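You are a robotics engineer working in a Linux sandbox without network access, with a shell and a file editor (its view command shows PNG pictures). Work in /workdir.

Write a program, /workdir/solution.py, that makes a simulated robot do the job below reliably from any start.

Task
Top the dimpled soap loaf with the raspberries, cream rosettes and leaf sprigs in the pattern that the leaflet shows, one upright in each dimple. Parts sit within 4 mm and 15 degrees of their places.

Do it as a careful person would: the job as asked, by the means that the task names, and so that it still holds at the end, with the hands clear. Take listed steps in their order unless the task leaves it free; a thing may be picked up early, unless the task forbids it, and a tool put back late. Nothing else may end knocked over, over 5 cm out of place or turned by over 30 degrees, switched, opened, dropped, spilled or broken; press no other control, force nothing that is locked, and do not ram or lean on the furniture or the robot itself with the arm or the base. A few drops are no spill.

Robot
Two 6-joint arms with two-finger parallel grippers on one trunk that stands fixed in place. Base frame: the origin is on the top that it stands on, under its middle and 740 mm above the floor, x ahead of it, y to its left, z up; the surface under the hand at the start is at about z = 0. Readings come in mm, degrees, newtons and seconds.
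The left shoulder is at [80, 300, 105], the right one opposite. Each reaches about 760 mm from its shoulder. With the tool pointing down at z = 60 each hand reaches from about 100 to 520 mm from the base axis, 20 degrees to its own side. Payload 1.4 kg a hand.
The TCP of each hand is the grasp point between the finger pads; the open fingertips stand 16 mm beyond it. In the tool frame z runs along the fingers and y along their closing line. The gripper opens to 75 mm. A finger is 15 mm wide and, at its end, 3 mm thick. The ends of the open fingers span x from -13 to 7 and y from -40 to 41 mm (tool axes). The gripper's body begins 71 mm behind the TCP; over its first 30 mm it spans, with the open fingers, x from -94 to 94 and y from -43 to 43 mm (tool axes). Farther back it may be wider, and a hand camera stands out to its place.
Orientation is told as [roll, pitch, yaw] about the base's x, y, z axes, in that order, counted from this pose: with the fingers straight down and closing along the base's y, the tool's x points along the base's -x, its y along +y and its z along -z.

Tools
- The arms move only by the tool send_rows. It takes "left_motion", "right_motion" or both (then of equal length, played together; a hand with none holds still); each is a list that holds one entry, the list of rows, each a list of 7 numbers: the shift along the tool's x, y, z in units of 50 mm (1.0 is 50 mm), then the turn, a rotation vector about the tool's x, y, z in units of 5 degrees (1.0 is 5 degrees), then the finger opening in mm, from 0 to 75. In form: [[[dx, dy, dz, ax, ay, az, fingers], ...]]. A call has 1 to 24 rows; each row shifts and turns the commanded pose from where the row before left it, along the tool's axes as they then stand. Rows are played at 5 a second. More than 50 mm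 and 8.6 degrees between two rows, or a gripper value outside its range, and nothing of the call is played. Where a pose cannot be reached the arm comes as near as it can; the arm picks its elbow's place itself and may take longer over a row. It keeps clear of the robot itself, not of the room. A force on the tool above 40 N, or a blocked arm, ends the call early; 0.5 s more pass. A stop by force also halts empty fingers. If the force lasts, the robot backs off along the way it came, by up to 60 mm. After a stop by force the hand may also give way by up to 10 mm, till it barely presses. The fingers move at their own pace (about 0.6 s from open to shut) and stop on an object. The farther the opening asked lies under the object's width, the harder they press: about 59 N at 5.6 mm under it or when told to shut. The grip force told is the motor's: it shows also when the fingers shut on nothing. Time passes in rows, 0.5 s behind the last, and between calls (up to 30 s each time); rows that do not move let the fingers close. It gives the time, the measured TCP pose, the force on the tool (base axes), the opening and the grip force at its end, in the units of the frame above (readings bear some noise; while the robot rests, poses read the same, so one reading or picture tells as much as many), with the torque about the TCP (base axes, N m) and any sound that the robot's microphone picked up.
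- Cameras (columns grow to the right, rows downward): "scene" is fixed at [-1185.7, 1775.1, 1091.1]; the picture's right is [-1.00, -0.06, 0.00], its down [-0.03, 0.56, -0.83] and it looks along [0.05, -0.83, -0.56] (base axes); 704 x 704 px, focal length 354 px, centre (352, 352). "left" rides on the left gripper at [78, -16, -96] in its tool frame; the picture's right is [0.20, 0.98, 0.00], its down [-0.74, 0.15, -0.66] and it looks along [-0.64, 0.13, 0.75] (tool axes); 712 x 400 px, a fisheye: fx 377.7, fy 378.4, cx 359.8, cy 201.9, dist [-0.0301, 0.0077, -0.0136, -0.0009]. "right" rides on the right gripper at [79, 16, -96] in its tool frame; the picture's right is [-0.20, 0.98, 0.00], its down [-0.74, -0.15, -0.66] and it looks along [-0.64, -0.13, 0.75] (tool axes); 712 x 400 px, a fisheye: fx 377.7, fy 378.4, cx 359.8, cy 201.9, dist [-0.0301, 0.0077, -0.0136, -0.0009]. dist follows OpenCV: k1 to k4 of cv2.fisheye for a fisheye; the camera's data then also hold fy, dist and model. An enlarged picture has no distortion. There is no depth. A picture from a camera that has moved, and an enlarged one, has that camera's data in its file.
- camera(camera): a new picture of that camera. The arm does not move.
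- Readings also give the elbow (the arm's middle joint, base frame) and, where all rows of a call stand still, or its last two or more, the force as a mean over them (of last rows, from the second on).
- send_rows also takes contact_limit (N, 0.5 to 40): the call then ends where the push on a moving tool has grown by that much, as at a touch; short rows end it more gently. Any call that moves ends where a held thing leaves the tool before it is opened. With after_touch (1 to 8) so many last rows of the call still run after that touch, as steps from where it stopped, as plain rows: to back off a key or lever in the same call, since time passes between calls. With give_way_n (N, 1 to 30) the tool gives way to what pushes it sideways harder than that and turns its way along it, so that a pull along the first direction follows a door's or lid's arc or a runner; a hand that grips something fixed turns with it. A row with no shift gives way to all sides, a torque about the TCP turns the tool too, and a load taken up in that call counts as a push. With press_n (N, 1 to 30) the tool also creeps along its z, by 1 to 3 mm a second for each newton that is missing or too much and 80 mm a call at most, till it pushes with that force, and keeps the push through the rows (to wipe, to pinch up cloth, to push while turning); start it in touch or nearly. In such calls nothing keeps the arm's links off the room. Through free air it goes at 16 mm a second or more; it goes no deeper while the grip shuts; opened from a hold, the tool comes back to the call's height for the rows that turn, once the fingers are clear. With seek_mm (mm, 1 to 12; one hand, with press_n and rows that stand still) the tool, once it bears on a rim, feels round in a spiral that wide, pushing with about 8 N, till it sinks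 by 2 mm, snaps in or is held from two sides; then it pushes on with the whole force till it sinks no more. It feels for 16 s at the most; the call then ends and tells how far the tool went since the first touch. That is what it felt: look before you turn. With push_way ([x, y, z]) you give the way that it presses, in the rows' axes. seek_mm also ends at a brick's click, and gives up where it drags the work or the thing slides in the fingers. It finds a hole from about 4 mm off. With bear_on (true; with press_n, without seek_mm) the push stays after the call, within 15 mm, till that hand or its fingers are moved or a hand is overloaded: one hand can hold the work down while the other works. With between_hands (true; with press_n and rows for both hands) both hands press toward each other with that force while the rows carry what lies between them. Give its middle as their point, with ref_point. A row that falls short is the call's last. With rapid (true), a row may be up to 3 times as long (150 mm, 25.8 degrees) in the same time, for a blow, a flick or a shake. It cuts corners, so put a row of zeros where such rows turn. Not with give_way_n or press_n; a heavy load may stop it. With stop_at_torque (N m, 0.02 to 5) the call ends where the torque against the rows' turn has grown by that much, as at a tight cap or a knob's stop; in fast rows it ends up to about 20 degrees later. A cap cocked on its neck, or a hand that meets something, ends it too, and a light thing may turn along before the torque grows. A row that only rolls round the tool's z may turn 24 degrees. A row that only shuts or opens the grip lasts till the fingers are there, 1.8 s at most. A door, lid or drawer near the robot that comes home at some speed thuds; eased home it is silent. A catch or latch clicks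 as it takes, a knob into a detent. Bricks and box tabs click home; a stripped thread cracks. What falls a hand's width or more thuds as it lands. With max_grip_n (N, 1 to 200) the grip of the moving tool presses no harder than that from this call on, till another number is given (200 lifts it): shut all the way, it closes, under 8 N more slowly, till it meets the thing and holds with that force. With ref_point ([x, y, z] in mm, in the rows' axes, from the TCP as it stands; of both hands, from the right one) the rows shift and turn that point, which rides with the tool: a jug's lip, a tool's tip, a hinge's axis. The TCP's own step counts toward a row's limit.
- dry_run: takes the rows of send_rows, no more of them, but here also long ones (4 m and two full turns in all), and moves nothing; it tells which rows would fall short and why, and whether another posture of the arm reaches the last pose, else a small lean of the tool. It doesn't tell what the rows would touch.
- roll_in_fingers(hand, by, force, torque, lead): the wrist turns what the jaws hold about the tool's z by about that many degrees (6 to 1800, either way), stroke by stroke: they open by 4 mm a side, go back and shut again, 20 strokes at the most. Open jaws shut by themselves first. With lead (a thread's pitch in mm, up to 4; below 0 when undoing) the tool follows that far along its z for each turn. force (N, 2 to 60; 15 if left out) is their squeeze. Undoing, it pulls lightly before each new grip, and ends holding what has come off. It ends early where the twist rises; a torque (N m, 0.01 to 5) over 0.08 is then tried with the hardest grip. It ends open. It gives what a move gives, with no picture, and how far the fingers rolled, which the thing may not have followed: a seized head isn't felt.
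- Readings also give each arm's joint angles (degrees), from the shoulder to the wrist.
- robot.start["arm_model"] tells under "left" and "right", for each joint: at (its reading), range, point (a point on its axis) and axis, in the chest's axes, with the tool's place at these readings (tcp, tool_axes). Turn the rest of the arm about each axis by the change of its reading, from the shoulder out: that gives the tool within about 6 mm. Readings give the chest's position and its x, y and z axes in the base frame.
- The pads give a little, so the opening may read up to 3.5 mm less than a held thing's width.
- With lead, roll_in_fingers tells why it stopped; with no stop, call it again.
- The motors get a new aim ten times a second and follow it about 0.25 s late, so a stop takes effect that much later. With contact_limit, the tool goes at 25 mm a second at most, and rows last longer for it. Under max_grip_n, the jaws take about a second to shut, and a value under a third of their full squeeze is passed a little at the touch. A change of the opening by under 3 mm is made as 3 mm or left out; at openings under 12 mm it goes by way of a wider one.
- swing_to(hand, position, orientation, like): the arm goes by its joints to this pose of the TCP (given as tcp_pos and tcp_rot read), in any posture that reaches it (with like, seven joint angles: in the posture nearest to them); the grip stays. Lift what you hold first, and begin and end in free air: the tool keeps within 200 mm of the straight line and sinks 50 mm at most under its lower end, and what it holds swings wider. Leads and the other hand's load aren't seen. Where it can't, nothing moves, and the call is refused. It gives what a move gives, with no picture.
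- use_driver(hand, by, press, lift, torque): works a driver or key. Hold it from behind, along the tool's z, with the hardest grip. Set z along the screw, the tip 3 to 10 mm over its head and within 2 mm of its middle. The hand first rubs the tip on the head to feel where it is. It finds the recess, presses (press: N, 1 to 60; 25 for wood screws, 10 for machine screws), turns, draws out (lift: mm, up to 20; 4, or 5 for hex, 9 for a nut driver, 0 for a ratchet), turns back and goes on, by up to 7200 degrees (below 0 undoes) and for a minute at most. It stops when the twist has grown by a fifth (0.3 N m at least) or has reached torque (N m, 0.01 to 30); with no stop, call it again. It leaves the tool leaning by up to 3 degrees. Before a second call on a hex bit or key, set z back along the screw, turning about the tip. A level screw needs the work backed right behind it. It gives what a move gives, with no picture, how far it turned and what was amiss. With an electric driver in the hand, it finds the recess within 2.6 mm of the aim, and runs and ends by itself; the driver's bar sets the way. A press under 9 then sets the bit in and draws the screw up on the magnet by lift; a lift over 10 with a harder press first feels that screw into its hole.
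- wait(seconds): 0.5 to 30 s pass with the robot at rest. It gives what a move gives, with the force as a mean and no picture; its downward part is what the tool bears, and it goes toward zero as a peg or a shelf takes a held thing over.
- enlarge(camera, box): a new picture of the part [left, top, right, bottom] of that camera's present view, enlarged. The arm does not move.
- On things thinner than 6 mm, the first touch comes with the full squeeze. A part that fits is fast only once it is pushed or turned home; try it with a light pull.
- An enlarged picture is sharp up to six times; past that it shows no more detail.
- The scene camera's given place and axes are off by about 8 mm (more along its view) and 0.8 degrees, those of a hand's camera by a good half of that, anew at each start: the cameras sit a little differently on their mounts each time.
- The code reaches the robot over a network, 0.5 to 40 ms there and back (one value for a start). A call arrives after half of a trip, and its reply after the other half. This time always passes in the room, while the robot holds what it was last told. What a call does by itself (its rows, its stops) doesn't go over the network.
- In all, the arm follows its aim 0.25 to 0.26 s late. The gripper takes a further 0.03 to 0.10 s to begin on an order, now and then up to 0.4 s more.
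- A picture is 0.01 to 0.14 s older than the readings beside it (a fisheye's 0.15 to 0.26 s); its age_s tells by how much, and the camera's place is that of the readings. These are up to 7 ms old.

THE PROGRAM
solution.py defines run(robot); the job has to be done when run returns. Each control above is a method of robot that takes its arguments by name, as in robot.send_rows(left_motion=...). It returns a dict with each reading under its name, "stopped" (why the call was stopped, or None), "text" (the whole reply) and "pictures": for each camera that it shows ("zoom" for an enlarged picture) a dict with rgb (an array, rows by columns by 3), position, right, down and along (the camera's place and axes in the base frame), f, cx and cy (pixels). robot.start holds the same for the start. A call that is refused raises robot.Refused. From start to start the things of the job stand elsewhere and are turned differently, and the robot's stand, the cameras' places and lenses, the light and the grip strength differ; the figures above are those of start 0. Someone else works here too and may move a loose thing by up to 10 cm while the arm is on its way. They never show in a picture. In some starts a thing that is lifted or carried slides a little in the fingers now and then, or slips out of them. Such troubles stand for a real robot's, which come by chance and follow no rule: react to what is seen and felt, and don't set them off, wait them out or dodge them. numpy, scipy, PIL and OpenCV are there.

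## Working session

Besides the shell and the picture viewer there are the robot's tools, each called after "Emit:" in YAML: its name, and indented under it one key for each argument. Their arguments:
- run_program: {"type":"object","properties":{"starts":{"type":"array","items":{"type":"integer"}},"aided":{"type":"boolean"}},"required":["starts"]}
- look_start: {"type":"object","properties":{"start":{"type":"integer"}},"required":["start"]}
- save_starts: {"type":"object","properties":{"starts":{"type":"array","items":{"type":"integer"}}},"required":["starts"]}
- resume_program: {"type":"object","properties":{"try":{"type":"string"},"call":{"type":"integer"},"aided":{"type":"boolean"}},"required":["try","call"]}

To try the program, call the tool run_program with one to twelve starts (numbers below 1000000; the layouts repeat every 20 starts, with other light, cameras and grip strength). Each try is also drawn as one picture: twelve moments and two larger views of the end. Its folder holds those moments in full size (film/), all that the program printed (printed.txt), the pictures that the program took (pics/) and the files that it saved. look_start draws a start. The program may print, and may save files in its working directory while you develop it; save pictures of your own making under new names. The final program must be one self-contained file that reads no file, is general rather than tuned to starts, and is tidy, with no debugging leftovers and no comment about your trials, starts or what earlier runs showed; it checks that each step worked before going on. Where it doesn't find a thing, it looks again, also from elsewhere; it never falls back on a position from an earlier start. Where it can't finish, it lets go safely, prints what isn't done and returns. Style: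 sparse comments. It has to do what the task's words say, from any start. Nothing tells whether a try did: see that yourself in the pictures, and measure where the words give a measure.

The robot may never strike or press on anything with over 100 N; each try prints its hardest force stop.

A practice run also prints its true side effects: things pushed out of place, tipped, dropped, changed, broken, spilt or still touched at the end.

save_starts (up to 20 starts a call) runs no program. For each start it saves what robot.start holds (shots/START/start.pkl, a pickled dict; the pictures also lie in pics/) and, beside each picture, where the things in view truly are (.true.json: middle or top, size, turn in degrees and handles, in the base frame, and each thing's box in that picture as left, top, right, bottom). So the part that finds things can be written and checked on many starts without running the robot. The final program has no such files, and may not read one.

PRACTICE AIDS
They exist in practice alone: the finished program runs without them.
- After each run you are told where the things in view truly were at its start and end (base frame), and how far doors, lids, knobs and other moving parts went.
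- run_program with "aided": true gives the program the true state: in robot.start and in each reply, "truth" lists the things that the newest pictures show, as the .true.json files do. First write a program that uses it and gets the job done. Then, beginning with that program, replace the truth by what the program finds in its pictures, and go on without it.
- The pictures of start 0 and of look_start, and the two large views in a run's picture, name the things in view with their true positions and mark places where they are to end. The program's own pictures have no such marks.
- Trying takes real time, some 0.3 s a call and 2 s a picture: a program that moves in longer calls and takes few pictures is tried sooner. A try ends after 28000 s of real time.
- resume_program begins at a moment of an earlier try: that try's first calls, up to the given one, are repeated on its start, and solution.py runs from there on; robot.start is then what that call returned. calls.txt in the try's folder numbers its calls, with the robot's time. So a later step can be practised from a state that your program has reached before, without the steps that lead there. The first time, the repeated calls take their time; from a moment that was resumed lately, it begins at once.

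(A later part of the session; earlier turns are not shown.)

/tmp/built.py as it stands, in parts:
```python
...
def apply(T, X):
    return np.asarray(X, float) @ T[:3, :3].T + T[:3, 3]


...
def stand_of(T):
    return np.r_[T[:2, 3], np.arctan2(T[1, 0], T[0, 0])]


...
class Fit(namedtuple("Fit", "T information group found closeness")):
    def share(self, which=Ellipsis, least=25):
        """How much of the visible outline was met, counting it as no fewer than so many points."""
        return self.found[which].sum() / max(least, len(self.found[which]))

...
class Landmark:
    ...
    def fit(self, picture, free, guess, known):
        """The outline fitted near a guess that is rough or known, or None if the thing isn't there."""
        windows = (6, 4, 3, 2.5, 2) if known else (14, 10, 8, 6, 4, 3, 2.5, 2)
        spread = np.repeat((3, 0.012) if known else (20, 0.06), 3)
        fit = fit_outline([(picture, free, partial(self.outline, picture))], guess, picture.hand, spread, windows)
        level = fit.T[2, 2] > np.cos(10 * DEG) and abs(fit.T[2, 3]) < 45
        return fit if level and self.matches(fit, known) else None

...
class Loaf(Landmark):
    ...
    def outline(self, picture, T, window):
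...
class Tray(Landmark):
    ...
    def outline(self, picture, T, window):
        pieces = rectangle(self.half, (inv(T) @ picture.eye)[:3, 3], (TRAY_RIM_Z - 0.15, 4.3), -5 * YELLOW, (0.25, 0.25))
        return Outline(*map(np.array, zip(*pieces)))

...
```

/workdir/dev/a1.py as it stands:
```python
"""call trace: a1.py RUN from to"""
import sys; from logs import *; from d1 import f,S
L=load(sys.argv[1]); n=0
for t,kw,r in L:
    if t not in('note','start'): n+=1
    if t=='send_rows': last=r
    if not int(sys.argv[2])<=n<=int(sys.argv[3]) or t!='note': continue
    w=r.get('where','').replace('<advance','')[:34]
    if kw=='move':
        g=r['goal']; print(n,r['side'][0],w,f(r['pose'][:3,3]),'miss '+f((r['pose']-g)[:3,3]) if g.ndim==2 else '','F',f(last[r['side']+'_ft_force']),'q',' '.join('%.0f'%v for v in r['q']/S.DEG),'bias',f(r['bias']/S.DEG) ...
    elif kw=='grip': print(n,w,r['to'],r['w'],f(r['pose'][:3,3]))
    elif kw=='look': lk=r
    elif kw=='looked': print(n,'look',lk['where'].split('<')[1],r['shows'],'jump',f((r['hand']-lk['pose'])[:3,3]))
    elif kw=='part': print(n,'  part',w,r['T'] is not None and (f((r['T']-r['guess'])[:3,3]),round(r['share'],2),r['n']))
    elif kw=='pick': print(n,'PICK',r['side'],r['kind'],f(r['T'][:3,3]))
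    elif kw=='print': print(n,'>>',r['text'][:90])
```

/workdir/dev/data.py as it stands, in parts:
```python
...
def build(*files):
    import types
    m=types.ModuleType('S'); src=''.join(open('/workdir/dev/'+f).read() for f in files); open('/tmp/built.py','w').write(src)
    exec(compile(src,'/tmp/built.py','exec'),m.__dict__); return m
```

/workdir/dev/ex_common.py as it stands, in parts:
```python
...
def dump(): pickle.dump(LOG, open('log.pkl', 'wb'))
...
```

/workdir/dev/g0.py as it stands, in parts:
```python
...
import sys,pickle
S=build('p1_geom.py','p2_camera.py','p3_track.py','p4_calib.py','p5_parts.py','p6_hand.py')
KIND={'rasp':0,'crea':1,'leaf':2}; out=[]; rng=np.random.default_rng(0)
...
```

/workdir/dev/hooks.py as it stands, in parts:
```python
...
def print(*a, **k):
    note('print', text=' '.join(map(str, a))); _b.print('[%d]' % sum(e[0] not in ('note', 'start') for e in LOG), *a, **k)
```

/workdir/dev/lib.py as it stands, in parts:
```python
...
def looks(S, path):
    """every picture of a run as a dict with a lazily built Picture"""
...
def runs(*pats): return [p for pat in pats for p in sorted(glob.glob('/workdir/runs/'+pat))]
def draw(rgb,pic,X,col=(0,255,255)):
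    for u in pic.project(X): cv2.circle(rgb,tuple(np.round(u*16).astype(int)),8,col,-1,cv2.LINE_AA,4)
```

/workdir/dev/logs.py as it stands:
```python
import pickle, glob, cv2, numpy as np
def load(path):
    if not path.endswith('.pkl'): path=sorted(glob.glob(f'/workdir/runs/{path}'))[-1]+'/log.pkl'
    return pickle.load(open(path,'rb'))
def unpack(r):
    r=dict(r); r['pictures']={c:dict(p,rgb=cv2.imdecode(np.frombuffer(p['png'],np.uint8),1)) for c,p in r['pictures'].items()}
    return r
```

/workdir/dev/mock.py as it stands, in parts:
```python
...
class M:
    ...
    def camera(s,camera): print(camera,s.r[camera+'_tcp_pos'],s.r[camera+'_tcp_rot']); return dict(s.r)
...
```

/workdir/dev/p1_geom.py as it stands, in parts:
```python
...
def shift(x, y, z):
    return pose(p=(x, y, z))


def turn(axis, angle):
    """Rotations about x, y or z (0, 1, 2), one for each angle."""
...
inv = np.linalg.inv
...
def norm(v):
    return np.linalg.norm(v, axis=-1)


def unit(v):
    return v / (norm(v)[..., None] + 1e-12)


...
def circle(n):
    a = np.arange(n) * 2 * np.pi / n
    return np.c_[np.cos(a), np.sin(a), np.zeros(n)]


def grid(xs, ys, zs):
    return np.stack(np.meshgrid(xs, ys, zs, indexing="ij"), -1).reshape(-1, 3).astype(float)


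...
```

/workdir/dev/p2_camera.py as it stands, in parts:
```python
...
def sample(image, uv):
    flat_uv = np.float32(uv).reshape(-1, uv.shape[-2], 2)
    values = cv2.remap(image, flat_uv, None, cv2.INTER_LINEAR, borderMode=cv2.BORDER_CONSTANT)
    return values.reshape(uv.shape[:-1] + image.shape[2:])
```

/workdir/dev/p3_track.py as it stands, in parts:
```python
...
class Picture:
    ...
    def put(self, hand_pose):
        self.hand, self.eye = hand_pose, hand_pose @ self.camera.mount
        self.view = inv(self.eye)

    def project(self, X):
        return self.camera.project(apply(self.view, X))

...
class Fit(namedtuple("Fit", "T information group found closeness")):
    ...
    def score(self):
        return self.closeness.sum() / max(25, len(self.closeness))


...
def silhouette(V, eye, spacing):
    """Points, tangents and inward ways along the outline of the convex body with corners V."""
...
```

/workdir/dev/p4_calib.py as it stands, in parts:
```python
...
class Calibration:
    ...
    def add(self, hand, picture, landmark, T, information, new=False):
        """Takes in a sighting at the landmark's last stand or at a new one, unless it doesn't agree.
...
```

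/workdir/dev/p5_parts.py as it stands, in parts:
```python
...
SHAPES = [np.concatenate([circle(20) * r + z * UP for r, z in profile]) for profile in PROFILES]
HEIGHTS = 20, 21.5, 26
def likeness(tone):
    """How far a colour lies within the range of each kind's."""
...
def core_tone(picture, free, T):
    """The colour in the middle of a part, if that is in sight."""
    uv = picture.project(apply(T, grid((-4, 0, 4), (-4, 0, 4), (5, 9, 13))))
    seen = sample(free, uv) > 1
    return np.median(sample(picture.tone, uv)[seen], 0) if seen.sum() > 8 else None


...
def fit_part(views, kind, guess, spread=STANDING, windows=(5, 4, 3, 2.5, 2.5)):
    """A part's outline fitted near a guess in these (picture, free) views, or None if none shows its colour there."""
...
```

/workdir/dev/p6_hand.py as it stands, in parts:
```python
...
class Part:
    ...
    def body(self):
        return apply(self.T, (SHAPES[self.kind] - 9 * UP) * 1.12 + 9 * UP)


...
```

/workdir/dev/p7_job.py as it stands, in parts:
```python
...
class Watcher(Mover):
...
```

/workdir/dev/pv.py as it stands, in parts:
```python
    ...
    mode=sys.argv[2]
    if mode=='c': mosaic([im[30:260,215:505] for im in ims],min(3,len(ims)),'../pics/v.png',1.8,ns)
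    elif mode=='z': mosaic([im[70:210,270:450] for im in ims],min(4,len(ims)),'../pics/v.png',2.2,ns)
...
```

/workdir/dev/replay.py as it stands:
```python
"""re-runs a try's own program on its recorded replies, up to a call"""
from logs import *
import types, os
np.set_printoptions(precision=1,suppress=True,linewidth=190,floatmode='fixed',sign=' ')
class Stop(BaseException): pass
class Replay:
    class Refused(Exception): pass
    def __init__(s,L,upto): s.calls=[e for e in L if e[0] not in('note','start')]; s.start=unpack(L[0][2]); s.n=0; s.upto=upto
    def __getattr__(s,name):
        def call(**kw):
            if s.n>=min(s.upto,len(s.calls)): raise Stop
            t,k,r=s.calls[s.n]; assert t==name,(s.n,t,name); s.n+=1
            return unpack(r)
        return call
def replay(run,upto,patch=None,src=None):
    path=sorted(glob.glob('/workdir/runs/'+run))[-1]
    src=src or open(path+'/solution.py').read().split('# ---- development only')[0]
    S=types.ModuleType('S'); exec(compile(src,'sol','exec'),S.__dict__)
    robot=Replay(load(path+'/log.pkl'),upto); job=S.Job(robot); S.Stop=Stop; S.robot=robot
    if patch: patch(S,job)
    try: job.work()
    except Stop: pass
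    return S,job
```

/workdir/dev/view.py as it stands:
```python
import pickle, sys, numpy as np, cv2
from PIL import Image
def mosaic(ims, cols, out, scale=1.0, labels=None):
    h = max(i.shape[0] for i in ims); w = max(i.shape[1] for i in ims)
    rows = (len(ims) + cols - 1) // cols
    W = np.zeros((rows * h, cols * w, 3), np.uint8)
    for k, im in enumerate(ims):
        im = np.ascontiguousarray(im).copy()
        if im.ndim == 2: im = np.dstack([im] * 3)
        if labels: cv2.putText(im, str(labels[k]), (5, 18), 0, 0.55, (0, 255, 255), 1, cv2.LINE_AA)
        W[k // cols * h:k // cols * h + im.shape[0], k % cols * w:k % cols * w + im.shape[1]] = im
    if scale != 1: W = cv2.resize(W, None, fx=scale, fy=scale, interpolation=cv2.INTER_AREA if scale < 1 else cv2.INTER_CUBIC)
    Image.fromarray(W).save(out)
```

```bash
cd /workdir/dev; python a1.py ../runs/015_start15 98 135 | grep -v "^[0-9]* [lr] \(reach\|lower\)" | cut -c1-130;  python a1.py ../runs/015_start5 160 195 | grep -v "^[0-9]* [lr] \(reach\|lower\)" | grep -v survey | cut -c1-130
```

```text
98 look carry [] jump ( 0.0  0.0  0.0)
99 l travel<park<employ<survey<find_loa (209.8 399.3 144.8)  F ( 1.0 -0.4  0.2) q 33 -23 100 88 2 12 bias (-0.1 -0.1  0.1 -0.1 -0.
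100 r survey<find_loaf<carry<place (257.6 -178.5 394.7)  F ( 1.3 -0.5  0.4) q 72 -33 74 87 41 -73 bias (-0.1 -0.1 -0.1 -0.0 -0.1  
101 look survey [] jump ( 0.0  0.0  0.0)
103 r survey<find_loaf<carry<place (309.2 55.4 194.2)  F (-1.3 -0.6 -1.5) q 34 19 66 81 -43 96 bias (-0.1 -0.1 -0.1 -0.0 -0.0 -0.1
104 look survey ['tray0'] jump (-1.5  0.8  1.0)
105 r survey<find_loaf<carry<place (479.4 -137.3 244.9)  F ( 0.2  0.3 -0.4) q -1 29 43 90 -49 61 bias (-0.1 -0.0 -0.2  0.1  0.1 -0
106 look survey [] jump ( 0.0  0.0  0.0)
108 r survey<find_loaf<carry<place (397.6 -93.8 298.1)  F ( 1.4 -0.1  1.0) q 36 3 52 91 -3 -106 bias (-0.0 -0.0 -0.1  0.1  0.0 -0.
109 look survey ['loaf'] jump (-1.8 -1.4 -0.1)
111 r travel<park<employ<carry<place (211.1 -400.0 144.3)  F ( 1.2 -0.2  0.9) q -35 -23 100 89 -4 -12 bias (-0.0 -0.0 -0.0  0.0  0
112 l travel<carry<place (345.1 -180.7 121.7)  F ( 0.6  1.2  0.4) q -60 38 41 59 -1 3 bias (-0.1 -0.1 -0.0 -0.1 -0.1 -0.2)
113 look carry [] jump ( 0.0  0.0  0.0)
114 l travel<park<employ<survey<find_loa (208.5 399.2 143.8)  F ( 0.1 -0.7 -0.8) q 33 -23 100 88 2 12 bias ( 0.0 -0.2  0.1 -0.1 -0
115 r survey<find_loaf<carry<place (289.1 -285.9 349.1)  F ( 0.7 -0.8  0.4) q -16 -33 74 94 -38 -110 bias ( 0.1 -0.1  0.0 -0.0  0.
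116 look survey [] jump ( 0.0  0.0  0.0)
118 r survey<find_loaf<carry<place (294.0 -70.8 221.1)  F ( 0.7 -0.2  1.0) q 13 -15 107 62 -55 104 bias (-0.0 -0.0  0.0  0.0 -0.0 
119 look survey ['loaf'] jump (-2.6 -0.8  0.9)
120 r travel<park<employ<carry<place (210.3 -401.9 145.6)  F (-2.7 -0.6 -3.0) q -34 -23 100 89 -3 -10 bias (-0.1 -0.0  0.0 -0.0  0
121 l travel<carry<place (344.5 -180.9 121.4)  F ( 0.1  1.6  1.1) q -60 38 42 59 -0 3 bias (-0.0 -0.2  0.1 -0.2 -0.2 -0.2)
122 look carry [] jump ( 0.0  0.0  0.0)
123 l travel<park<employ<survey<find_loa (209.5 398.6 144.2)  F ( 1.2 -0.2  0.3) q 33 -23 100 88 2 12 bias (-0.1 -0.3  0.2 -0.2 -0
124 r survey<find_loaf<carry<place (157.5 -2.5 419.2)  F ( 0.8  1.5  4.1) q 56 -5 37 94 -19 47 bias ( 0.0  0.0  0.0  0.1  0.1 -0.2
125 look survey ['loaf'] jump (-4.4  1.5 -3.9)
126 r travel<park<employ<carry<place (210.0 -401.5 144.9)  F ( 1.5  0.3  2.8) q -35 -22 99 89 -4 -10 bias (-0.1 -0.0  0.0 -0.0 -0.
127 l travel<carry<place (344.4 -180.7 119.8)  F (-1.1  1.6 -1.0) q -60 38 42 59 -0 3 bias (-0.1 -0.1  0.0 -0.1 -0.1 -0.2)
128 look carry [] jump ( 0.0  0.0  0.0)
128 >> the loaf can't be made out from above the dimple
129 l travel<park<employ<survey<find_loa (209.2 398.3 144.9)  F ( 1.5  0.8  1.5) q 33 -23 100 88 2 11 bias (-0.1 -0.2  0.1 -0.1 -0
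130 r survey<find_loaf<carry<place (488.6 -23.1 390.2)  F (-2.2 -1.0 -1.9) q 17 19 35 70 -31 102 bias (-0.1  0.1 -0.1  0.1  0.1 -0
131 look survey [] jump ( 0.0  0.0  0.0)
133 r survey<find_loaf<carry<place (256.6 -24.3 213.4)  F ( 0.0  1.7  0.0) q 73 8 65 92 25 -48 bias (-0.2 -0.1  0.0 -0.0  0.0 -0.3
134 look survey ['loaf', 'tray0'] jump (-3.2  4.9 -2.1)
135 r travel<park<employ<carry<place (211.4 -401.2 144.4)  F ( 1.0  0.2  0.7) q -35 -23 100 89 -4 -10 bias (-0.2  0.0  0.0 -0.1 -0
161 pick 0 19.8 (113.5 80.4  8.5)
162 look measure_grip ['tray0'] jump ( 1.7  0.1 -0.2)
162   part best_fit<measure_grip<pick ('(-1.6  0.0  0.0)', np.float64(0.47), 47)
162   part best_fit<measure_grip<pick ('( 0.4 -0.0 -0.0)', np.float64(1.0), 38)
162   part best_fit<measure_grip<pick ('( 0.1  0.0  0.0)', np.float64(0.44), 39)
163 r pick (115.7 81.8 33.6) miss ( 0.5  1.3 -2.7) F (-0.2  0.5 -0.6) q 83 36 59 86 1 -1 bias (-0.0  0.2  0.1 -0.2 -0.1 -0.0)
164 r travel<carry<place (358.4 -140.0 121.3)  F ( 2.5  2.8  1.3) q 29 15 70 87 3 9 bias ( 0.0  0.2 -0.0 -0.1 -0.1  0.0)
165 look carry [] jump ( 0.0  0.0  0.0)
169 l travel<park<employ<carry<place (210.6 399.9 146.3)  F ( 0.0 -0.5 -0.5) q 34 -23 100 93 1 6 bias ( 0.2  0.1 -0.2  0.2  0.2  0
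170 r travel<carry<place (359.8 -140.9 118.5)  F ( 1.0 -0.3 -0.2) q 29 14 72 86 3 10 bias ( 0.0  0.1  0.3 -0.2 -0.1  0.1)
171 look carry [] jump ( 0.0  0.0  0.0)
175 l travel<park<employ<carry<place (210.7 401.4 144.0)  F ( 0.6  0.8  0.8) q 35 -23 100 93 1 7 bias ( 0.3  0.1 -0.2  0.1  0.2  0
176 r travel<carry<place (362.3 -138.3 118.8)  F (-1.7 -0.7 -1.2) q 29 15 71 86 3 10 bias ( 0.1  0.1  0.2 -0.3  0.0  0.2)
177 look carry [] jump ( 0.0  0.0  0.0)
181 l travel<park<employ<carry<place (211.2 400.7 146.2)  F (-1.6 -1.2 -3.6) q 34 -23 100 93 0 6 bias ( 0.3  0.3 -0.3  0.2  0.2  0
182 r travel<carry<place (359.8 -138.9 118.9)  F (-2.4 -1.3 -1.0) q 29 14 72 86 3 10 bias ( 0.2 -0.0  0.3 -0.3  0.1  0.3)
183 look carry [] jump ( 0.0  0.0  0.0)
189 l travel<park<employ<carry<place (210.0 399.7 144.6)  F ( 0.9 -0.7 -1.5) q 35 -24 100 94 1 6 bias ( 0.3  0.1 -0.2  0.2  0.2  0
190 r travel<carry<place (360.0 -139.6 120.9)  F (-0.7 -1.0 -0.5) q 29 15 71 86 3 10 bias ( 0.1 -0.1  0.4 -0.2  0.1  0.3)
191 look carry [] jump ( 0.0  0.0  0.0)
191 >> the loaf can't be made out from above the dimple
```

```bash
cd /workdir/dev; cat > x.py <<'E'
from replay import *
from view import mosaic
from lib import draw
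ims=[]
for run,n in (('015_start15',98),('015_start5',165)):
    def patch(S,job):
        old=S.Loaf.matches
        def m(self,fit,known):
            r=old(self,fit,known)
            if S.robot.n==n:
                h=fit.group>=2; print(run,known,r,'frame',fit.share(~h,50),(~h).sum(),fit.found[~h].sum(),'hollows',fit.share(h),h.sum(),S.stand_of(fit.T),fit.T[2,3],S.stand_of(self.T))
            return r
        S.Loaf.matches=m
        oldl=S.Watcher.look
        def look(self,hand,at=None):
            p=oldl(self,hand,at)
            if S.robot.n==n:
                rgb=np.uint8(np.clip(np.exp(p.tone+p.camera.cast)-6,0,255)); o=self.scene.loaf.outline(p,self.scene.loaf.T,2)
                draw(rgb,p,S.apply(self.scene.loaf.T,o.points)); ims.append(rgb)
            return p
        S.Watcher.look=look
    replay(run,n,patch)
mosaic(ims,2,'../pics/v.png',1,[1,2])
E
python x.py
```

```text
015_start15 True False frame 0.3142857142857143 105 33 hollows 0.31313131313131315 99 [308.8 -59.8   1.8] -0.11002671800228825 [311.8 -59.0   1.8]Traceback (most recent call last):
  File "/workdir/dev/x.py", line 22, in <module>
    replay(run,n,patch)
    ~~~~~~^^^^^^^^^^^^^
  File "/workdir/dev/replay.py", line 21, in replay
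    try: job.work()
         ~~~~~~~~^^
  File "sol", line 1476, in work
  File "sol", line 1467, in advance
  File "sol", line 1412, in place
  File "sol", line 1496, in _wrong
NameError: name 'note' is not defined. Did you mean: 'None'?
```

View /workdir/pics/v.png

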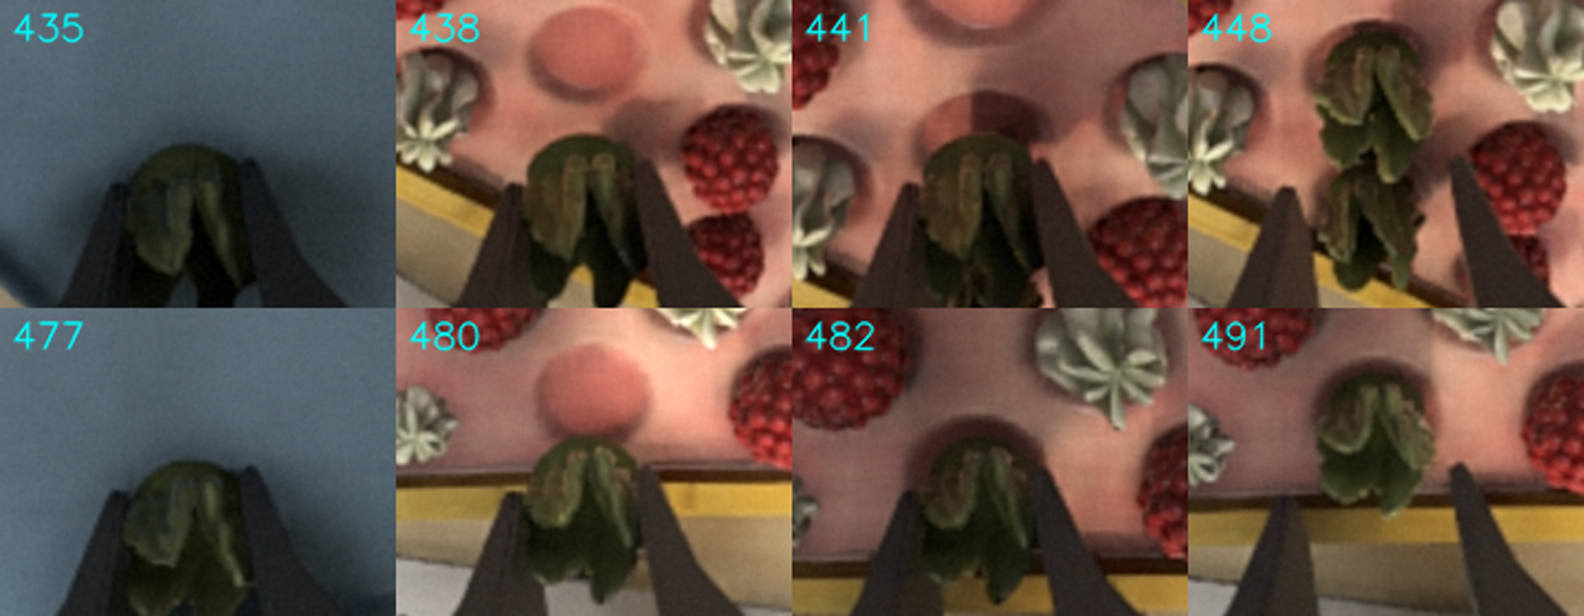

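```bash
cd /workdir/dev; sed -i "s/S=types.ModuleType('S'); exec/S=types.ModuleType('S'); S.note=lambda *a,**k:None; S.print=lambda *a,**k:None; exec/" replay.py; python x.py && python - <<'E'
import cv2
a=cv2.imread('/workdir/pics/v.png'); print(a.shape)
E
```

```text
015_start15 True False frame 0.3142857142857143 105 33 hollows 0.31313131313131315 99 [308.8 -59.8   1.8] -0.11002671800228825 [311.8 -59.0   1.8]
015_start5 True False frame 0.5939849624060151 133 79 hollows 0.9166666666666666 168 [ 323.3 -121.3    2.7] -2.393361605314695 [ 323.5 -120.5    2.7]
015_start5 False False frame 0.5182481751824818 137 71 hollows 0.9230769230769231 169 [ 325.6 -119.1    2.7] -3.9533414999046386 [ 323.5 -120.5    2.7]
(400, 1424, 3)
```

View /workdir/pics/v.png

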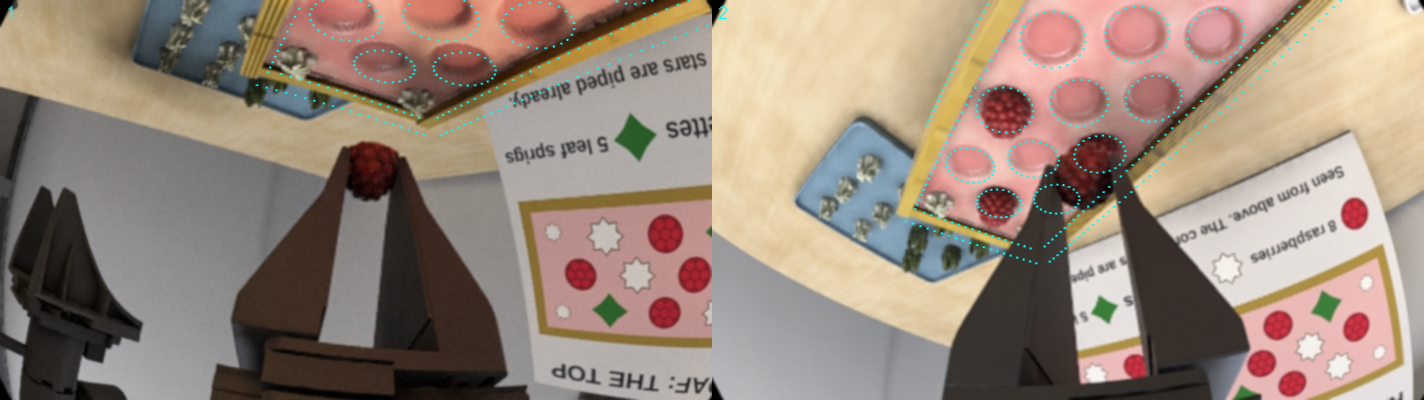

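```bash
cd /workdir/dev; python d1.py '015_start[37]' "'SLIP' in c['msg'] or c.get('end') and c['end'][2]>30" | cut -c1-200; python a1.py ../runs/015_start3 355 366 | grep -v best_fit | cut -c1-120;  python a1.py ../runs/015_start7 350 378 | grep -v "best_fit\|reach\|survey" | cut -c1-120
```

```text
/workdir/runs/015_start3
355 l W t28 w None None   d None  end None SLIP
/workdir/runs/015_start7
346 r W t-0 w 20.0 6.7   d None  end None SLIP
364 r W t10 w 23.5 5.2 c(-1.1  0.1 -1.6)/98 p(-1.3 -0.3 -1.8)/97 ( 0.7  0.1  3.2) d 7 ( 3.8 -0.3  0.2) end ('(-0.1  1.4)', 82.0, 98)
355 look pick ['tray0'] jump ( 0.5  0.5  0.0)
355   part locate<pick ('( 1.7 -1.1  0.0)', np.float64(0.47), 72)
355 >> a cream rosette is not where it was
355 PICK left 1 (314.4 -199.8  4.0)
356 l travel<pick (317.4 -199.3 78.3)  F (-1.7  4.8 -1.8) q -62 55 18 79 0 2 bias ( 0.1  0.3 -0.1 -0.1 -0.3 -0.0)
357 look pick ['tray1'] jump (-1.0  0.5  0.9)
357   part locate<pick ('( 0.0 -0.0  0.0)', np.float64(0.92), 72)
358 l reach<pick (314.0 -197.6 43.4) miss (-0.4  1.4 -3.1) F ( 2.0 -2.9  0.1) q -62 53 31 69 1 2 bias ( 0.2  0.4 -0.0 -0
359 l reach<pick (314.8 -200.0 49.1) miss ( 0.3 -1.0  2.6) F (-1.4  2.0 -1.1) q -62 52 31 69 1 2 bias ( 0.2  0.2  0.1 -0
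360 look pick ['tray1'] jump (-0.7 -0.3 -0.6)
360   part locate<pick ('( 0.1 -0.3  0.0)', np.float64(0.99), 71)
361 l reach<pick (313.2 -198.2 32.2) miss (-0.7  0.5 -2.3) F ( 2.0 -3.7  1.8) q -62 52 34 66 1 2 bias ( 0.2  0.3  0.1 -0
362 l reach<pick (313.6 -199.0 11.0) miss (-0.3 -0.3  0.5) F ( 1.0 -1.6  0.6) q -62 52 40 61 1 2 bias ( 0.2  0.4 -0.1 -0
363 >> the left hand was stopped: stopped in row 4 (left hand): the held thing left the tool; the
364 recover 29 28.9 (314.1 -200.1 14.6)
364 PICK right 1 (313.9 -198.7  4.0)
366 l travel<park<employ<pick (210.8 398.0 143.5)  F ( 1.1  0.6  1.3) q 35 -23 100 89 3 10 bias ( 0.1  0.2  0.1 -0.2 -0.
350 look pick [] jump ( 0.0  0.0  0.0)
350   part locate<pick ('( 0.1 -0.0 -0.0)', np.float64(0.97), 73)
353 pick 0 20.0 (210.9 -243.3  8.5)
354 look measure_grip [] jump ( 0.0  0.0  0.0)
355 r pick (211.1 -243.5 36.5) miss ( 0.2 -0.2 -0.0) F (-0.7  1.4 -0.6) q 16 -12 118 74 0 11 bias (-0.3  0.2 -0.3  0.4  
356 >> the right hand was stopped: stopped in row 7 (right hand): the held thing left the tool; t
357 recover 29 29.0 (213.3 -241.0 120.9)
364 PICK right 1 (217.3 -236.7  4.0)
365 l travel<park<employ<pick (209.4 399.8 144.8)  F ( 2.7  1.2  2.5) q 34 -23 100 89 3 6 bias (-0.1 -0.0 -0.0  0.1 -0.1
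366 r travel<pick (217.7 -236.3 117.9)  F (-2.3  0.1 -1.8) q 21 -22 105 86 4 14 bias ( 0.1  0.2 -0.2  0.1  0.1  0.0)
367 look pick ['tray1'] jump ( 0.2  0.3  0.9)
367   part locate<pick ('( 0.1 -0.0  0.0)', np.float64(0.77), 73)
369 look pick [] jump ( 0.0  0.0  0.0)
369   part locate<pick ('( 0.6  0.1  0.0)', np.float64(0.74), 72)
372 pick 0 23.5 (216.9 -235.9  9.4)
373 look measure_grip [] jump ( 0.0  0.0  0.0)
374 r pick (216.5 -236.4 37.0) miss (-0.3 -0.5 -0.5) F (-0.1  0.2 -0.7) q 20 -21 123 67 3 14 bias ( 0.4  0.1 -0.0  0.2  
375 r travel<carry<place (207.2 -38.5 120.6)  F (-2.1 -4.9 -2.6) q 62 16 69 93 -0 -13 bias ( 0.4  0.1 -0.1  0.2  0.1  0.
376 look carry ['loaf'] jump (-0.1  0.0  0.1)
378 look place ['loaf'] jump ( 0.1 -0.5  0.2)
```

```bash
cd /workdir/dev; python g0.py /tmp/g0.pkl '014*' 013_start5 015_start7 | cut -c1-30; cat > g2.py <<'E'
"""per-view scores of standing and lying hypotheses: g2.py OUT part nparts"""
from lib import *
import pickle,sys,collections,time
S=build('p1_geom.py','p2_camera.py','p3_track.py','p4_calib.py','p5_parts.py','p6_hand.py')
D=pickle.load(open('/tmp/g0.pkl','rb')); rng=np.random.default_rng(0)
D=[o for o in D if o['c'][2]<60 and o['dist']<240 and (o['tilt']>40 or o['tilt']<5)]
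G=collections.defaultdict(list)
for o in D: G[o['run'],o['kind'],o['true'],o['tilt']].append(o)
sel=[]
for k,V in G.items():
    moved=k[2][2]<12.5 or (k[2][2]<13.5 and k[1]>0) or (k[1]==2 and k[2][2]<15)
    if k[3]>40 or moved or rng.random()<0.4:
        V=sorted(V,key=lambda o:o['dist']); pick=[o for o in V if o['where'].startswith('look<run') or 'pick' in o['where']][:3]; surv=[o for o in V if 'survey' in o['where']][:4]
        sel+=pick+surv
def lying(kind,c,yaw): return S.shift(*c)@S.turn(2,yaw)@S.turn(1,(104,100,100)[kind]*S.DEG)@S.shift(0,0,-S.HEIGHTS[kind]/2)
out=[]; names=sorted({o['run'] for o in sel})[int(sys.argv[2])::int(sys.argv[3])]
for name in names:
    Ls=looks(S,'/workdir/runs/'+name)
    for o in sorted((o for o in sel if o['run']==name),key=lambda o:o['j']):
        p=Ls[o['j']]['pic'](); p.put(o['H']); eye=p.eye[:3,3]; kind=o['kind']
        floor=(o['true'][2]-(9 if o['tilt']>40 else S.HEIGHTS[kind]/2)>2)*4.0
        c=np.r_[o['c'][:2]+rng.normal(0,1.5,2),floor+9]
        bodies=[S.Part(k,S.shift(*q-10*S.UP)).body() for k,q in o['others'] if S.norm(q-eye)<S.norm(c-eye)]+[S.apply(o['loaf'],S.grid((-167,167),(-55,55),(0,82)))]
        free=p.free(bodies); R=[]
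        for h in range(13):
            g=S.shift(*c[:2],floor) if h==0 else lying(kind,c,h*30*S.DEG)
            fit=S.fit_part([(p,free)],kind,g,(4,4,0.01,1e-4,1e-4,1e-4 if h==0 else 0.15))
            R.append((0,0,0,0,0,0) if fit is None else (fit.score(),fit.share(),len(fit.found),*S.apply(fit.T,S.UP*S.HEIGHTS[kind]/2)[:2],np.arctan2(fit.T[1,2],fit.T[0,2])))
        out.append(dict(o,R=np.array(R)))
pickle.dump(out,open(sys.argv[1],'wb')); print(len(out))
E
time (OMP_NUM_THREADS=1 python g2.py /tmp/g2a.pkl 0 2 & OMP_NUM_THREADS=1 python g2.py /tmp/g2b.pkl 1 2; wait)
cat > g3.py <<'E'
import pickle,numpy as np,collections
np.set_printoptions(precision=2,suppress=True,linewidth=200)
D=pickle.load(open('/tmp/g2a.pkl','rb'))+pickle.load(open('/tmp/g2b.pkl','rb'))
G=collections.defaultdict(list)
for o in D:
    if o['R'][:,2].min()>35: G[o['run'],o['kind'],o['true'],o['tilt']].append(o)
for name,sel in (('pick',lambda o:'survey' not in o['where']),('survey',lambda o:'survey' in o['where']),('all',lambda o:True)):
  for kind in range(3):
    for ly in (0,1):
        m=[];s0=[]
        for k,V in G.items():
            V=[o for o in V if sel(o)]
            if k[1]==kind and (k[3]>40)==ly and len(V)>1:
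                s=np.mean([o['R'][:,0] for o in V],0); m.append(s[0]-s[1:].max()); s0.append(s[0])
        if m: print(name,'RWL'[kind],'lying' if ly else 'stand',len(m),'margin',np.percentile(m,[0,5,25,50,75,95,100]),'s0',np.percentile(s0,[0,5,50,95,100]))
E
python g3.py
```

```text
13742 67 1493 Counter({(1, 100
350
419
pick R stand 40 margin [-0.14 -0.08 -0.01  0.01  0.04  0.09  0.11] s0 [0.56 0.62 0.72 0.77 0.79]
pick R lying 4 margin [-0.18 -0.18 -0.17 -0.14 -0.09 -0.03 -0.02] s0 [0.47 0.48 0.53 0.68 0.7 ]
pick W stand 30 margin [-0.07 -0.06  0.01  0.05  0.07  0.11  0.12] s0 [0.16 0.37 0.6  0.65 0.67]
pick W lying 13 margin [-0.41 -0.34 -0.23 -0.11 -0.08 -0.03 -0.02] s0 [0.08 0.11 0.27 0.46 0.51]
pick L stand 14 margin [0.06 0.06 0.09 0.13 0.17 0.2  0.21] s0 [0.65 0.66 0.7  0.75 0.75]
survey R stand 16 margin [-0.01 -0.01  0.02  0.06  0.12  0.22  0.24] s0 [0.72 0.75 0.8  0.9  0.91]
survey R lying 8 margin [-0.24 -0.22 -0.16 -0.14 -0.13 -0.11 -0.11] s0 [0.54 0.55 0.6  0.65 0.65]
survey W stand 4 margin [0.03 0.03 0.06 0.08 0.11 0.12 0.13] s0 [0.2  0.21 0.47 0.73 0.74]
survey W lying 13 margin [-0.3  -0.24 -0.17 -0.11 -0.1  -0.02 -0.02] s0 [0.18 0.2  0.3  0.44 0.46]
survey L stand 1 margin [0.19 0.19 0.19 0.19 0.19 0.19 0.19] s0 [0.71 0.71 0.71 0.71 0.71]
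survey L lying 1 margin [-0.1 -0.1 -0.1 -0.1 -0.1 -0.1 -0.1] s0 [0.59 0.59 0.59 0.59 0.59]
all R stand 46 margin [-0.1  -0.04  0.01  0.05  0.08  0.14  0.19] s0 [0.57 0.65 0.74 0.82 0.85]
all R lying 9 margin [-0.23 -0.22 -0.2  -0.12 -0.11 -0.1  -0.09] s0 [0.53 0.53 0.55 0.66 0.67]
all W stand 33 margin [-0.07 -0.05  0.01  0.05  0.07  0.12  0.14] s0 [0.16 0.24 0.6  0.65 0.71]
all W lying 19 margin [-0.41 -0.3  -0.18 -0.12 -0.07 -0.02 -0.02] s0 [0.16 0.18 0.28 0.46 0.51]
all L stand 17 margin [0.06 0.06 0.1  0.12 0.18 0.2  0.21] s0 [0.65 0.66 0.7  0.75 0.75]
all L lying 1 margin [-0.1 -0.1 -0.1 -0.1 -0.1 -0.1 -0.1] s0 [0.59 0.59 0.59 0.59 0.59]
real	0m52.473s
user	1m35.089s
sys	0m1.512s
```

```bash
cd /workdir/dev; cat > g4.py <<'E'
"""newly noted parts that aren't there"""
from lib import *
from view import mosaic
import sys
S=build('p1_geom.py','p2_camera.py','p3_track.py','p4_calib.py','p5_parts.py','p6_hand.py')
KIND={'rasp':0,'crea':1,'leaf':2}; ims=[]; labs=[]
for path in runs(*sys.argv[1:]):
    Ls=looks(S,path); seen=[]
    for d in Ls: seen+=[(KIND[y['name'][:4]],np.array(y['centre'])) for y in d['truth'] or [] if y['name'][:4] in KIND and y['size'][0]<40]
    for a,b in zip(Ls,Ls[1:]):
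        r=[r for k,r in a['after'] if k=='looked']
        if not r: continue
        old=r[0]['scene']['loose']
        for k,T in b['scene']['loose']:
            if k==2 or T[2,3]>60 or any(S.norm((T-O)[:3,3])<20 for _,O in old): continue
            if any(k==q and S.norm((c-T[:3,3])[:2])<22 for q,c in seen): continue
            p=a['pic'](); p.put(r[0]['hand']); u=p.project(S.apply(T,10*S.UP)); rgb=a['rgb'].copy()
            draw(rgb,p,S.apply(T,S.silhouette(S.SHAPES[k],(S.inv(T)@p.eye)[:3,3],5)[0]))
            free=p.free(); fit=S.fit_part([(p,free)],k,T); tone=S.core_tone(p,free,T)
            print(len(ims),a['run'][-7:],a['n'],k,T[:3,3],'dist %.0f'%S.norm(T[:3,3]-p.eye[:3,3]),fit and '%.2f %.2f %d'%(fit.share(),fit.score(),len(fit.found)))
            ims.append(cv2.getRectSubPix(rgb,(110,110),tuple(map(float,u)))); labs.append(len(ims)-1)
mosaic(ims[:30],8,'../pics/v.png',1.5,labs[:30])
E
python g4.py '015*' '013*'
```

```text
0 _start0 356 1 [ 171.0 -412.4    0.0] dist 179 0.49 0.35 41
1 start12 94 1 [241.1 193.2  -0.0] dist 244 0.55 0.46 38
2 start12 94 1 [ 333.0   81.0    0.0] dist 234 0.49 0.41 45
3 _start3 179 1 [ 384.9  303.0    4.0] dist 192 0.56 0.45 55
4 _start3 285 1 [ 305.3 -103.6   -0.0] dist 234 0.78 0.49 46
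5 _start5 212 1 [112.8 208.3  -0.0] dist 258 0.28 0.21 72
6 _start5 317 1 [ 474.5 -241.1   -0.0] dist 241 0.49 0.40 43
7 _start7 326 1 [ 121.6 -253.2   -0.0] dist 248 0.48 0.41 44
8 start12 74 1 [ 238.9  195.7    0.0] dist 239 0.62 0.48 42
9 start12 76 1 [268.8  84.7  -0.0] dist 139 0.78 0.35 36
10 start15 320 1 [ 226.6 -403.6   -0.0] dist 188 0.57 0.44 37
11 start17 175 1 [ 342.5  205.6    4.0] dist 289 0.64 0.58 39
12 start17 365 1 [ 171.6 -363.0   -0.0] dist 184 0.62 0.47 32
13 _start2 261 1 [ 111.5 -237.4   -0.0] dist 180 0.60 0.50 35
14 _start5 128 1 [112.3 210.3  -0.0] dist 254 0.32 0.21 72
15 _start7 108 1 [ 134.0  286.5    0.0] dist 238 0.37 0.28 57
16 _start8 77 1 [ 304.0 -437.2    4.0] dist 370 0.95 0.78 57
17 _start8 77 1 [ 304.8 -390.6    4.0] dist 372 0.99 0.82 78
```

View /workdir/pics/v.png

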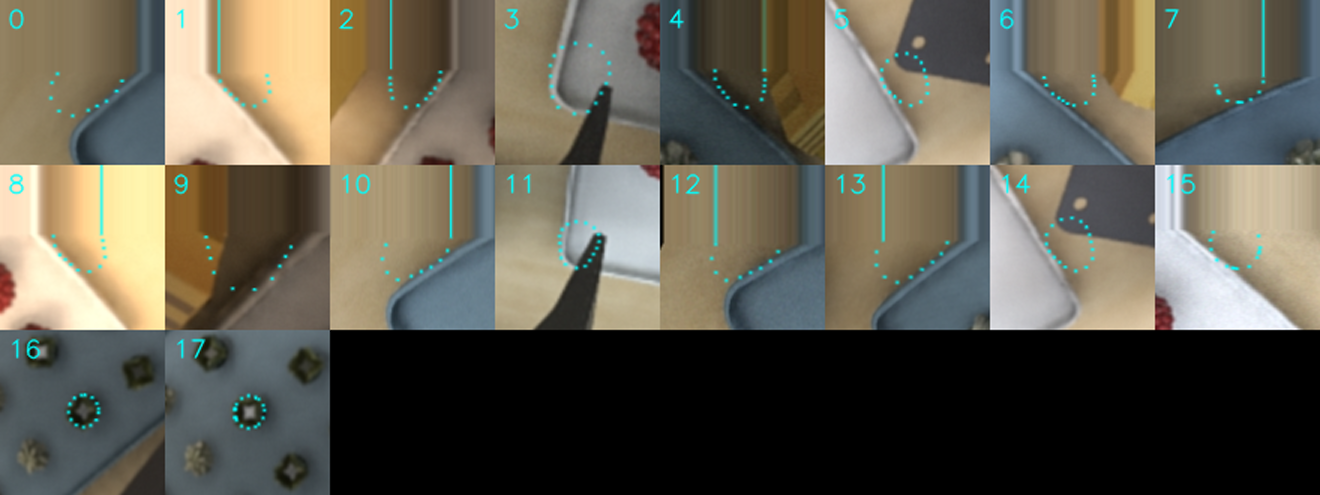

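```bash
cd /workdir/dev; cat > x.py <<'E'
from lib import *
from view import mosaic
import pickle,collections
S=build('p1_geom.py','p2_camera.py','p3_track.py','p4_calib.py','p5_parts.py','p6_hand.py')
D=pickle.load(open('/tmp/g2a.pkl','rb'))+pickle.load(open('/tmp/g2b.pkl','rb'))
G=collections.defaultdict(list)
for o in D:
    if o['kind']==1 and o['tilt']>40 and 'survey' in o['where'] and o['R'][:,2].min()>35: G[o['run'],o['true']].append(o)
ims=[];labs=[];cache={}
for k,V in [(k,V) for k,V in G.items() if len(V)>=3][:10]:
    if k[0] not in cache: cache={k[0]:looks(S,'/workdir/runs/'+k[0])}
    s=np.mean([o['R'][:,0] for o in V],0); h=1+np.argmax(s[1:]); print(k,(s*100).round().astype(int))
    for o in V[:3]:
        d=cache[k[0]][o['j']]; p=d['pic'](); p.put(o['H']); R=o['R'][h]; z=k[1][2]
        T=S.shift(R[3],R[4],z)@S.turn(2,R[5])@S.turn(1,100*S.DEG)@S.shift(0,0,-10.7)
        u=p.project(np.array([R[3],R[4],z])); rgb=cv2.resize(cv2.getRectSubPix(d['rgb'],(80,80),tuple(map(float,u))),None,fx=2.5,fy=2.5,interpolation=cv2.INTER_CUBIC)
        for q in (p.project(S.apply(T,S.silhouette(S.SHAPES[1],(S.inv(T)@p.eye)[:3,3],4)[0]))-u)*2.5+100: cv2.circle(rgb,tuple(np.round(q).astype(int)),1,(0,255,255),-1)
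        ims.append(rgb); labs.append('%d %d'%(R[0]*100,o['R'][0,0]*100))
mosaic(ims,6,'../pics/v.png',1,labs)
E
python x.py
```

```text
('014_start10', (262.0, 322.0, 13.0)) [ 24  27  22  25  22  20  21  33  29  21  22  28  24]
('014_start18', (266.0, -368.0, 9.0)) [ 24  22  18  19  23  20  19  17  21  26  16  18  35]
('014_start3', (416.0, -212.0, 13.0)) [ 46  72  76  43  43  54  43  50  49  49  56  45  45]
('014_start3', (354.0, 414.0, 13.0)) [ 31  32  29  23  26  31  27  26  28  26  37  43  31]
('014_start19', (299.0, 245.0, 13.0)) [ 27  31  44  26  23  25  28  22  32  27  33  25  21]
('014_start19', (396.0, 64.0, 9.0)) [ 18  11  14  17  14  12  13  13  12  20  29  21  16]
```

View /workdir/pics/v.png

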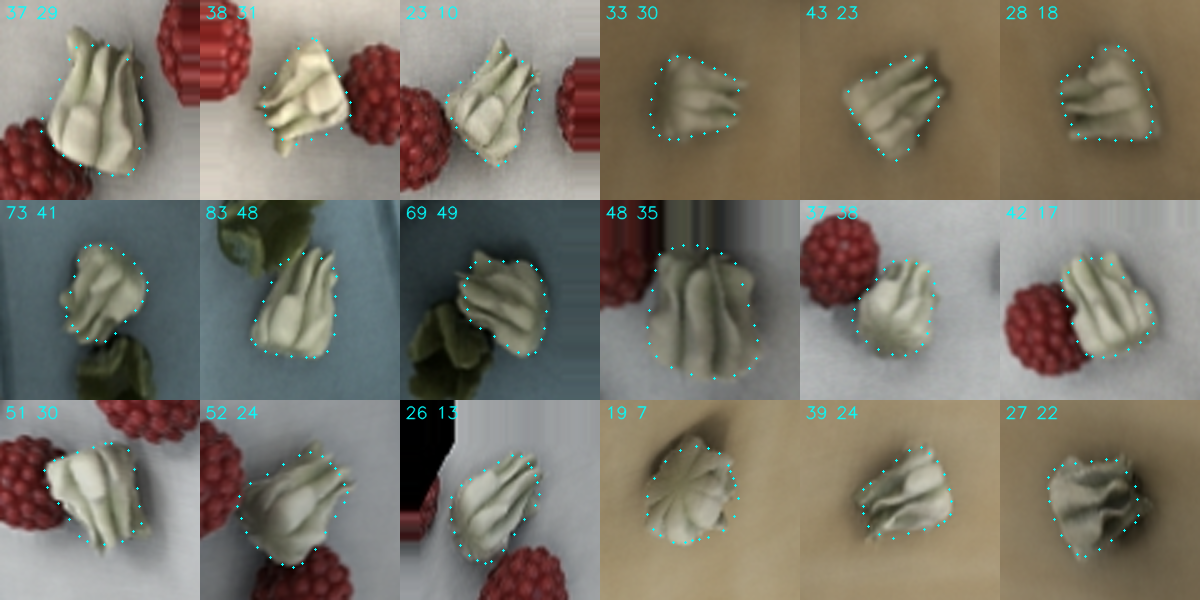

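```bash
cd /workdir/dev; cat > g5.py <<'E'
"""candidates of spot_parts in survey pictures, with features"""
from lib import *
import sys,pickle
S=build('p1_geom.py','p2_camera.py','p3_track.py','p4_calib.py','p5_parts.py','p6_hand.py')
D=pickle.load(open('/tmp/g0.pkl','rb')); by={}
for o in D: by.setdefault((o['run'],o['j']),[]).append(o)
def lying(kind,c,yaw): return S.shift(*c)@S.turn(2,yaw)@S.turn(1,(104,100,100)[kind]*S.DEG)@S.shift(0,0,-S.HEIGHTS[kind]/2)
def spots(picture,free,floor):
    cell=1.5; xs,ys=(np.arange(c-420,c+420,cell) for c in picture.eye[:2,3])
    X=S.grid(xs,ys,[floor+10]).reshape(len(xs),len(ys),3); uv=picture.project(X)
    seen=(S.sample(free,uv)>1)&(S.unit(picture.eye[:3,3]-X)[...,2]>0.5)
    plan=S.sample(picture.tone,uv)@np.array([S.RED,S.YELLOW,0.3*S.LIGHT]).T
    plan=np.uint8(np.clip(plan*110+(80,80,-80),0,255))
    dev=S.norm(np.float32(plan)-cv2.medianBlur(plan,31))
    r=S.norm(S.grid(np.arange(-14,15),np.arange(-14,15),[0])).reshape(29,29)*cell; disc,ring=r<9,(r>15)&(r<21)
    out=[]
    for cap in (22,12):
        odd=np.float32(np.minimum(dev/cap,1)*seen); out.append(cv2.filter2D(odd,-1,disc/disc.sum()-ring/ring.sum()))
    score=np.maximum(*out)
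    for i,j in np.argwhere((score==S.ndimage.maximum_filter(score,13))&(score>0.2)):
        T=S.shift(xs[i],ys[j],floor); tone=S.core_tone(picture,free,T)
        if tone is not None and S.likeness(tone).max()>-0.03: yield int(S.likeness(tone).argmax()),T,out[0][i,j],out[1][i,j],S.likeness(tone).max()
rows=[];real=[]
for path in runs('014*')[int(sys.argv[2])::2]:
    for j,d in enumerate(looks(S,path)):
        r=[r for k,r in d['after'] if k=='looked']
        if not r or r[0]['scene']['card'] is None or 'survey' not in d['where'] or 'inspect' in d['where']: continue
        sc=r[0]['scene']; p=d['pic'](); p.put(r[0]['hand']); eye=p.eye[:3,3]
        free=p.free([S.apply(sc['loaf'],S.grid((-167,167),(-55,55),(0,102))),S.apply(sc['card'],S.CARD),S.grid((-45,45),(-45,45),(0,60))]+[S.grid((38,122),(y-105,y+105),(0,25)) for y in(-300,300)])
        T0=[o for o in by.get((d['run'],j),[]) if o['c'][2]<60]; known=[(k,S.apply(T,10*S.UP)) for k,T in sc['loose']]
        def inview(c): return float(S.sample(free,p.project(c+12*S.circle(12))).min())
        hit=set()
        for kind,T,a,b,like in spots(p,free,4):
            c=S.apply(T,10*S.UP)
            if S.norm(c-eye)>290: continue
            m=[i for i,o in enumerate(T0) if S.norm((o['c']-c)[:2])<13]
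            if not m and any(S.norm((q-c)[:2])<15 for k,q in known if k==2): continue
            o=T0[m[0]] if m else None
            if o and o['tilt']<5 and o['true'][2]>13.5 and not (o['kind']==1 and S.likeness(S.core_tone(p,free,S.shift(*c[:2]+25,-6)) if S.core_tone(p,free,S.shift(*c[:2]+25,-6)) is not None else np.zeros(3))[1]>-0.1): hit.add(m[0]); continue
            F=[S.fit_part([(p,free)],kind,S.shift(*c[:2],2))]+[S.fit_part([(p,free)],kind,lying(kind,c-3*S.UP,h*60*S.DEG),(4,4,0.01,1e-4,1e-4,0.3),(4,3,2.5)) for h in range(6)]
            uv=p.project(S.apply(T,S.grid((-6,-3,0,3,6),(-6,-3,0,3,6),[9]))); L=S.sample(p.tone,uv)@S.LIGHT
            rows.append(dict(run=d['run'],j=j,n=d['n'],kind=kind,c=c,a=a,b=b,like=like,real=o and (o['kind'],o['tilt'],o['true']),view=inview(c),sh=[f.share() if f else 0 for f in F],sc=[f.score() if f else 0 for f in F],tex=L.std(),dist=S.norm(c-eye)))
            if m: hit.add(m[0])
        for i,o in enumerate(T0):
            if (o['tilt']>40 or o['true'][2]<13.5) and inview(o['c'])>2 and o['angle']<55: real.append((o['kind'],o['tilt'],o['true'],d['run'],j,i in hit,o['dist']))
pickle.dump((rows,real),open(sys.argv[1],'wb'))
E
time (OMP_NUM_THREADS=1 python g5.py /tmp/g5a.pkl 0 & OMP_NUM_THREADS=1 python g5.py /tmp/g5b.pkl 1; wait)
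cat > x.py <<'E'
import pickle,numpy as np
np.set_printoptions(precision=2,suppress=True,linewidth=200)
A,B=(pickle.load(open(f'/tmp/g5{x}.pkl','rb')) for x in 'ab'); R=A[0]+B[0]; real=A[1]+B[1]
for k in range(3):
    print('RWL'[k],'spotted',np.mean([r[5] for r in real if r[0]==k]).round(2),sum(r[0]==k for r in real))
    for name,sel in (('real',lambda r:r['real'] and r['real'][0]==k),('wrong kind',lambda r:r['real'] and r['real'][0]!=k),('phantom',lambda r:not r['real'])):
        X=[r for r in R if r['kind']==k and sel(r) and r['view']>2]
        if X: print('  ',name,len(X),*['%s%s'%(n,np.percentile([g(r) for r in X],[5,25,50,75,95])) for n,g in (('a',lambda r:r['a']),('b',lambda r:r['b']),('sh',lambda r:max(r['sh'])),('sc',lambda r:max(r['sc'])),('tex',lambda r:r['tex']))])
E
python x.py
```

```text
R spotted 1.0 70
   real 65 a[0.61 0.74 0.8  0.86 0.9 ] b[0.48 0.64 0.69 0.74 0.82] sh[0.84 0.99 1.   1.   1.  ] sc[0.63 0.73 0.78 0.85 0.91] tex[0.14 0.16 0.18 0.21 0.26]
   phantom 8 a[0.59 0.68 0.76 0.83 0.89] b[0.42 0.55 0.65 0.7  0.81] sh[0.3  0.81 0.96 1.   1.  ] sc[0.2  0.57 0.72 0.78 0.85] tex[0.11 0.15 0.18 0.21 0.28]
W spotted 0.89 120
   real 172 a[0.35 0.48 0.58 0.75 0.93] b[0.48 0.61 0.72 0.8  0.87] sh[0.31 0.66 0.84 0.96 1.  ] sc[0.15 0.29 0.42 0.63 0.73] tex[0.13 0.17 0.2  0.25 0.3 ]
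   phantom 295 a[0.11 0.13 0.18 0.3  0.56] b[0.21 0.24 0.31 0.43 0.64] sh[0.   0.08 0.23 0.31 0.49] sc[0.   0.04 0.12 0.24 0.36] tex[0.01 0.1  0.14 0.18 0.27]
L spotted 1.0 16
   real 16 a[0.67 0.71 0.75 0.82 0.87] b[0.55 0.58 0.62 0.7  0.77] sh[0.79 0.9  0.93 0.96 0.99] sc[0.59 0.64 0.67 0.7  0.74] tex[0.15 0.18 0.22 0.26 0.32]
   phantom 28 a[0.14 0.21 0.66 0.77 0.87] b[0.25 0.37 0.58 0.67 0.78] sh[0.   0.06 0.5  0.94 0.99] sc[0.01 0.02 0.25 0.7  0.78] tex[0.09 0.13 0.16 0.3  0.44]
real	1m40.766s
user	2m50.852s
sys	0m1.752s
```

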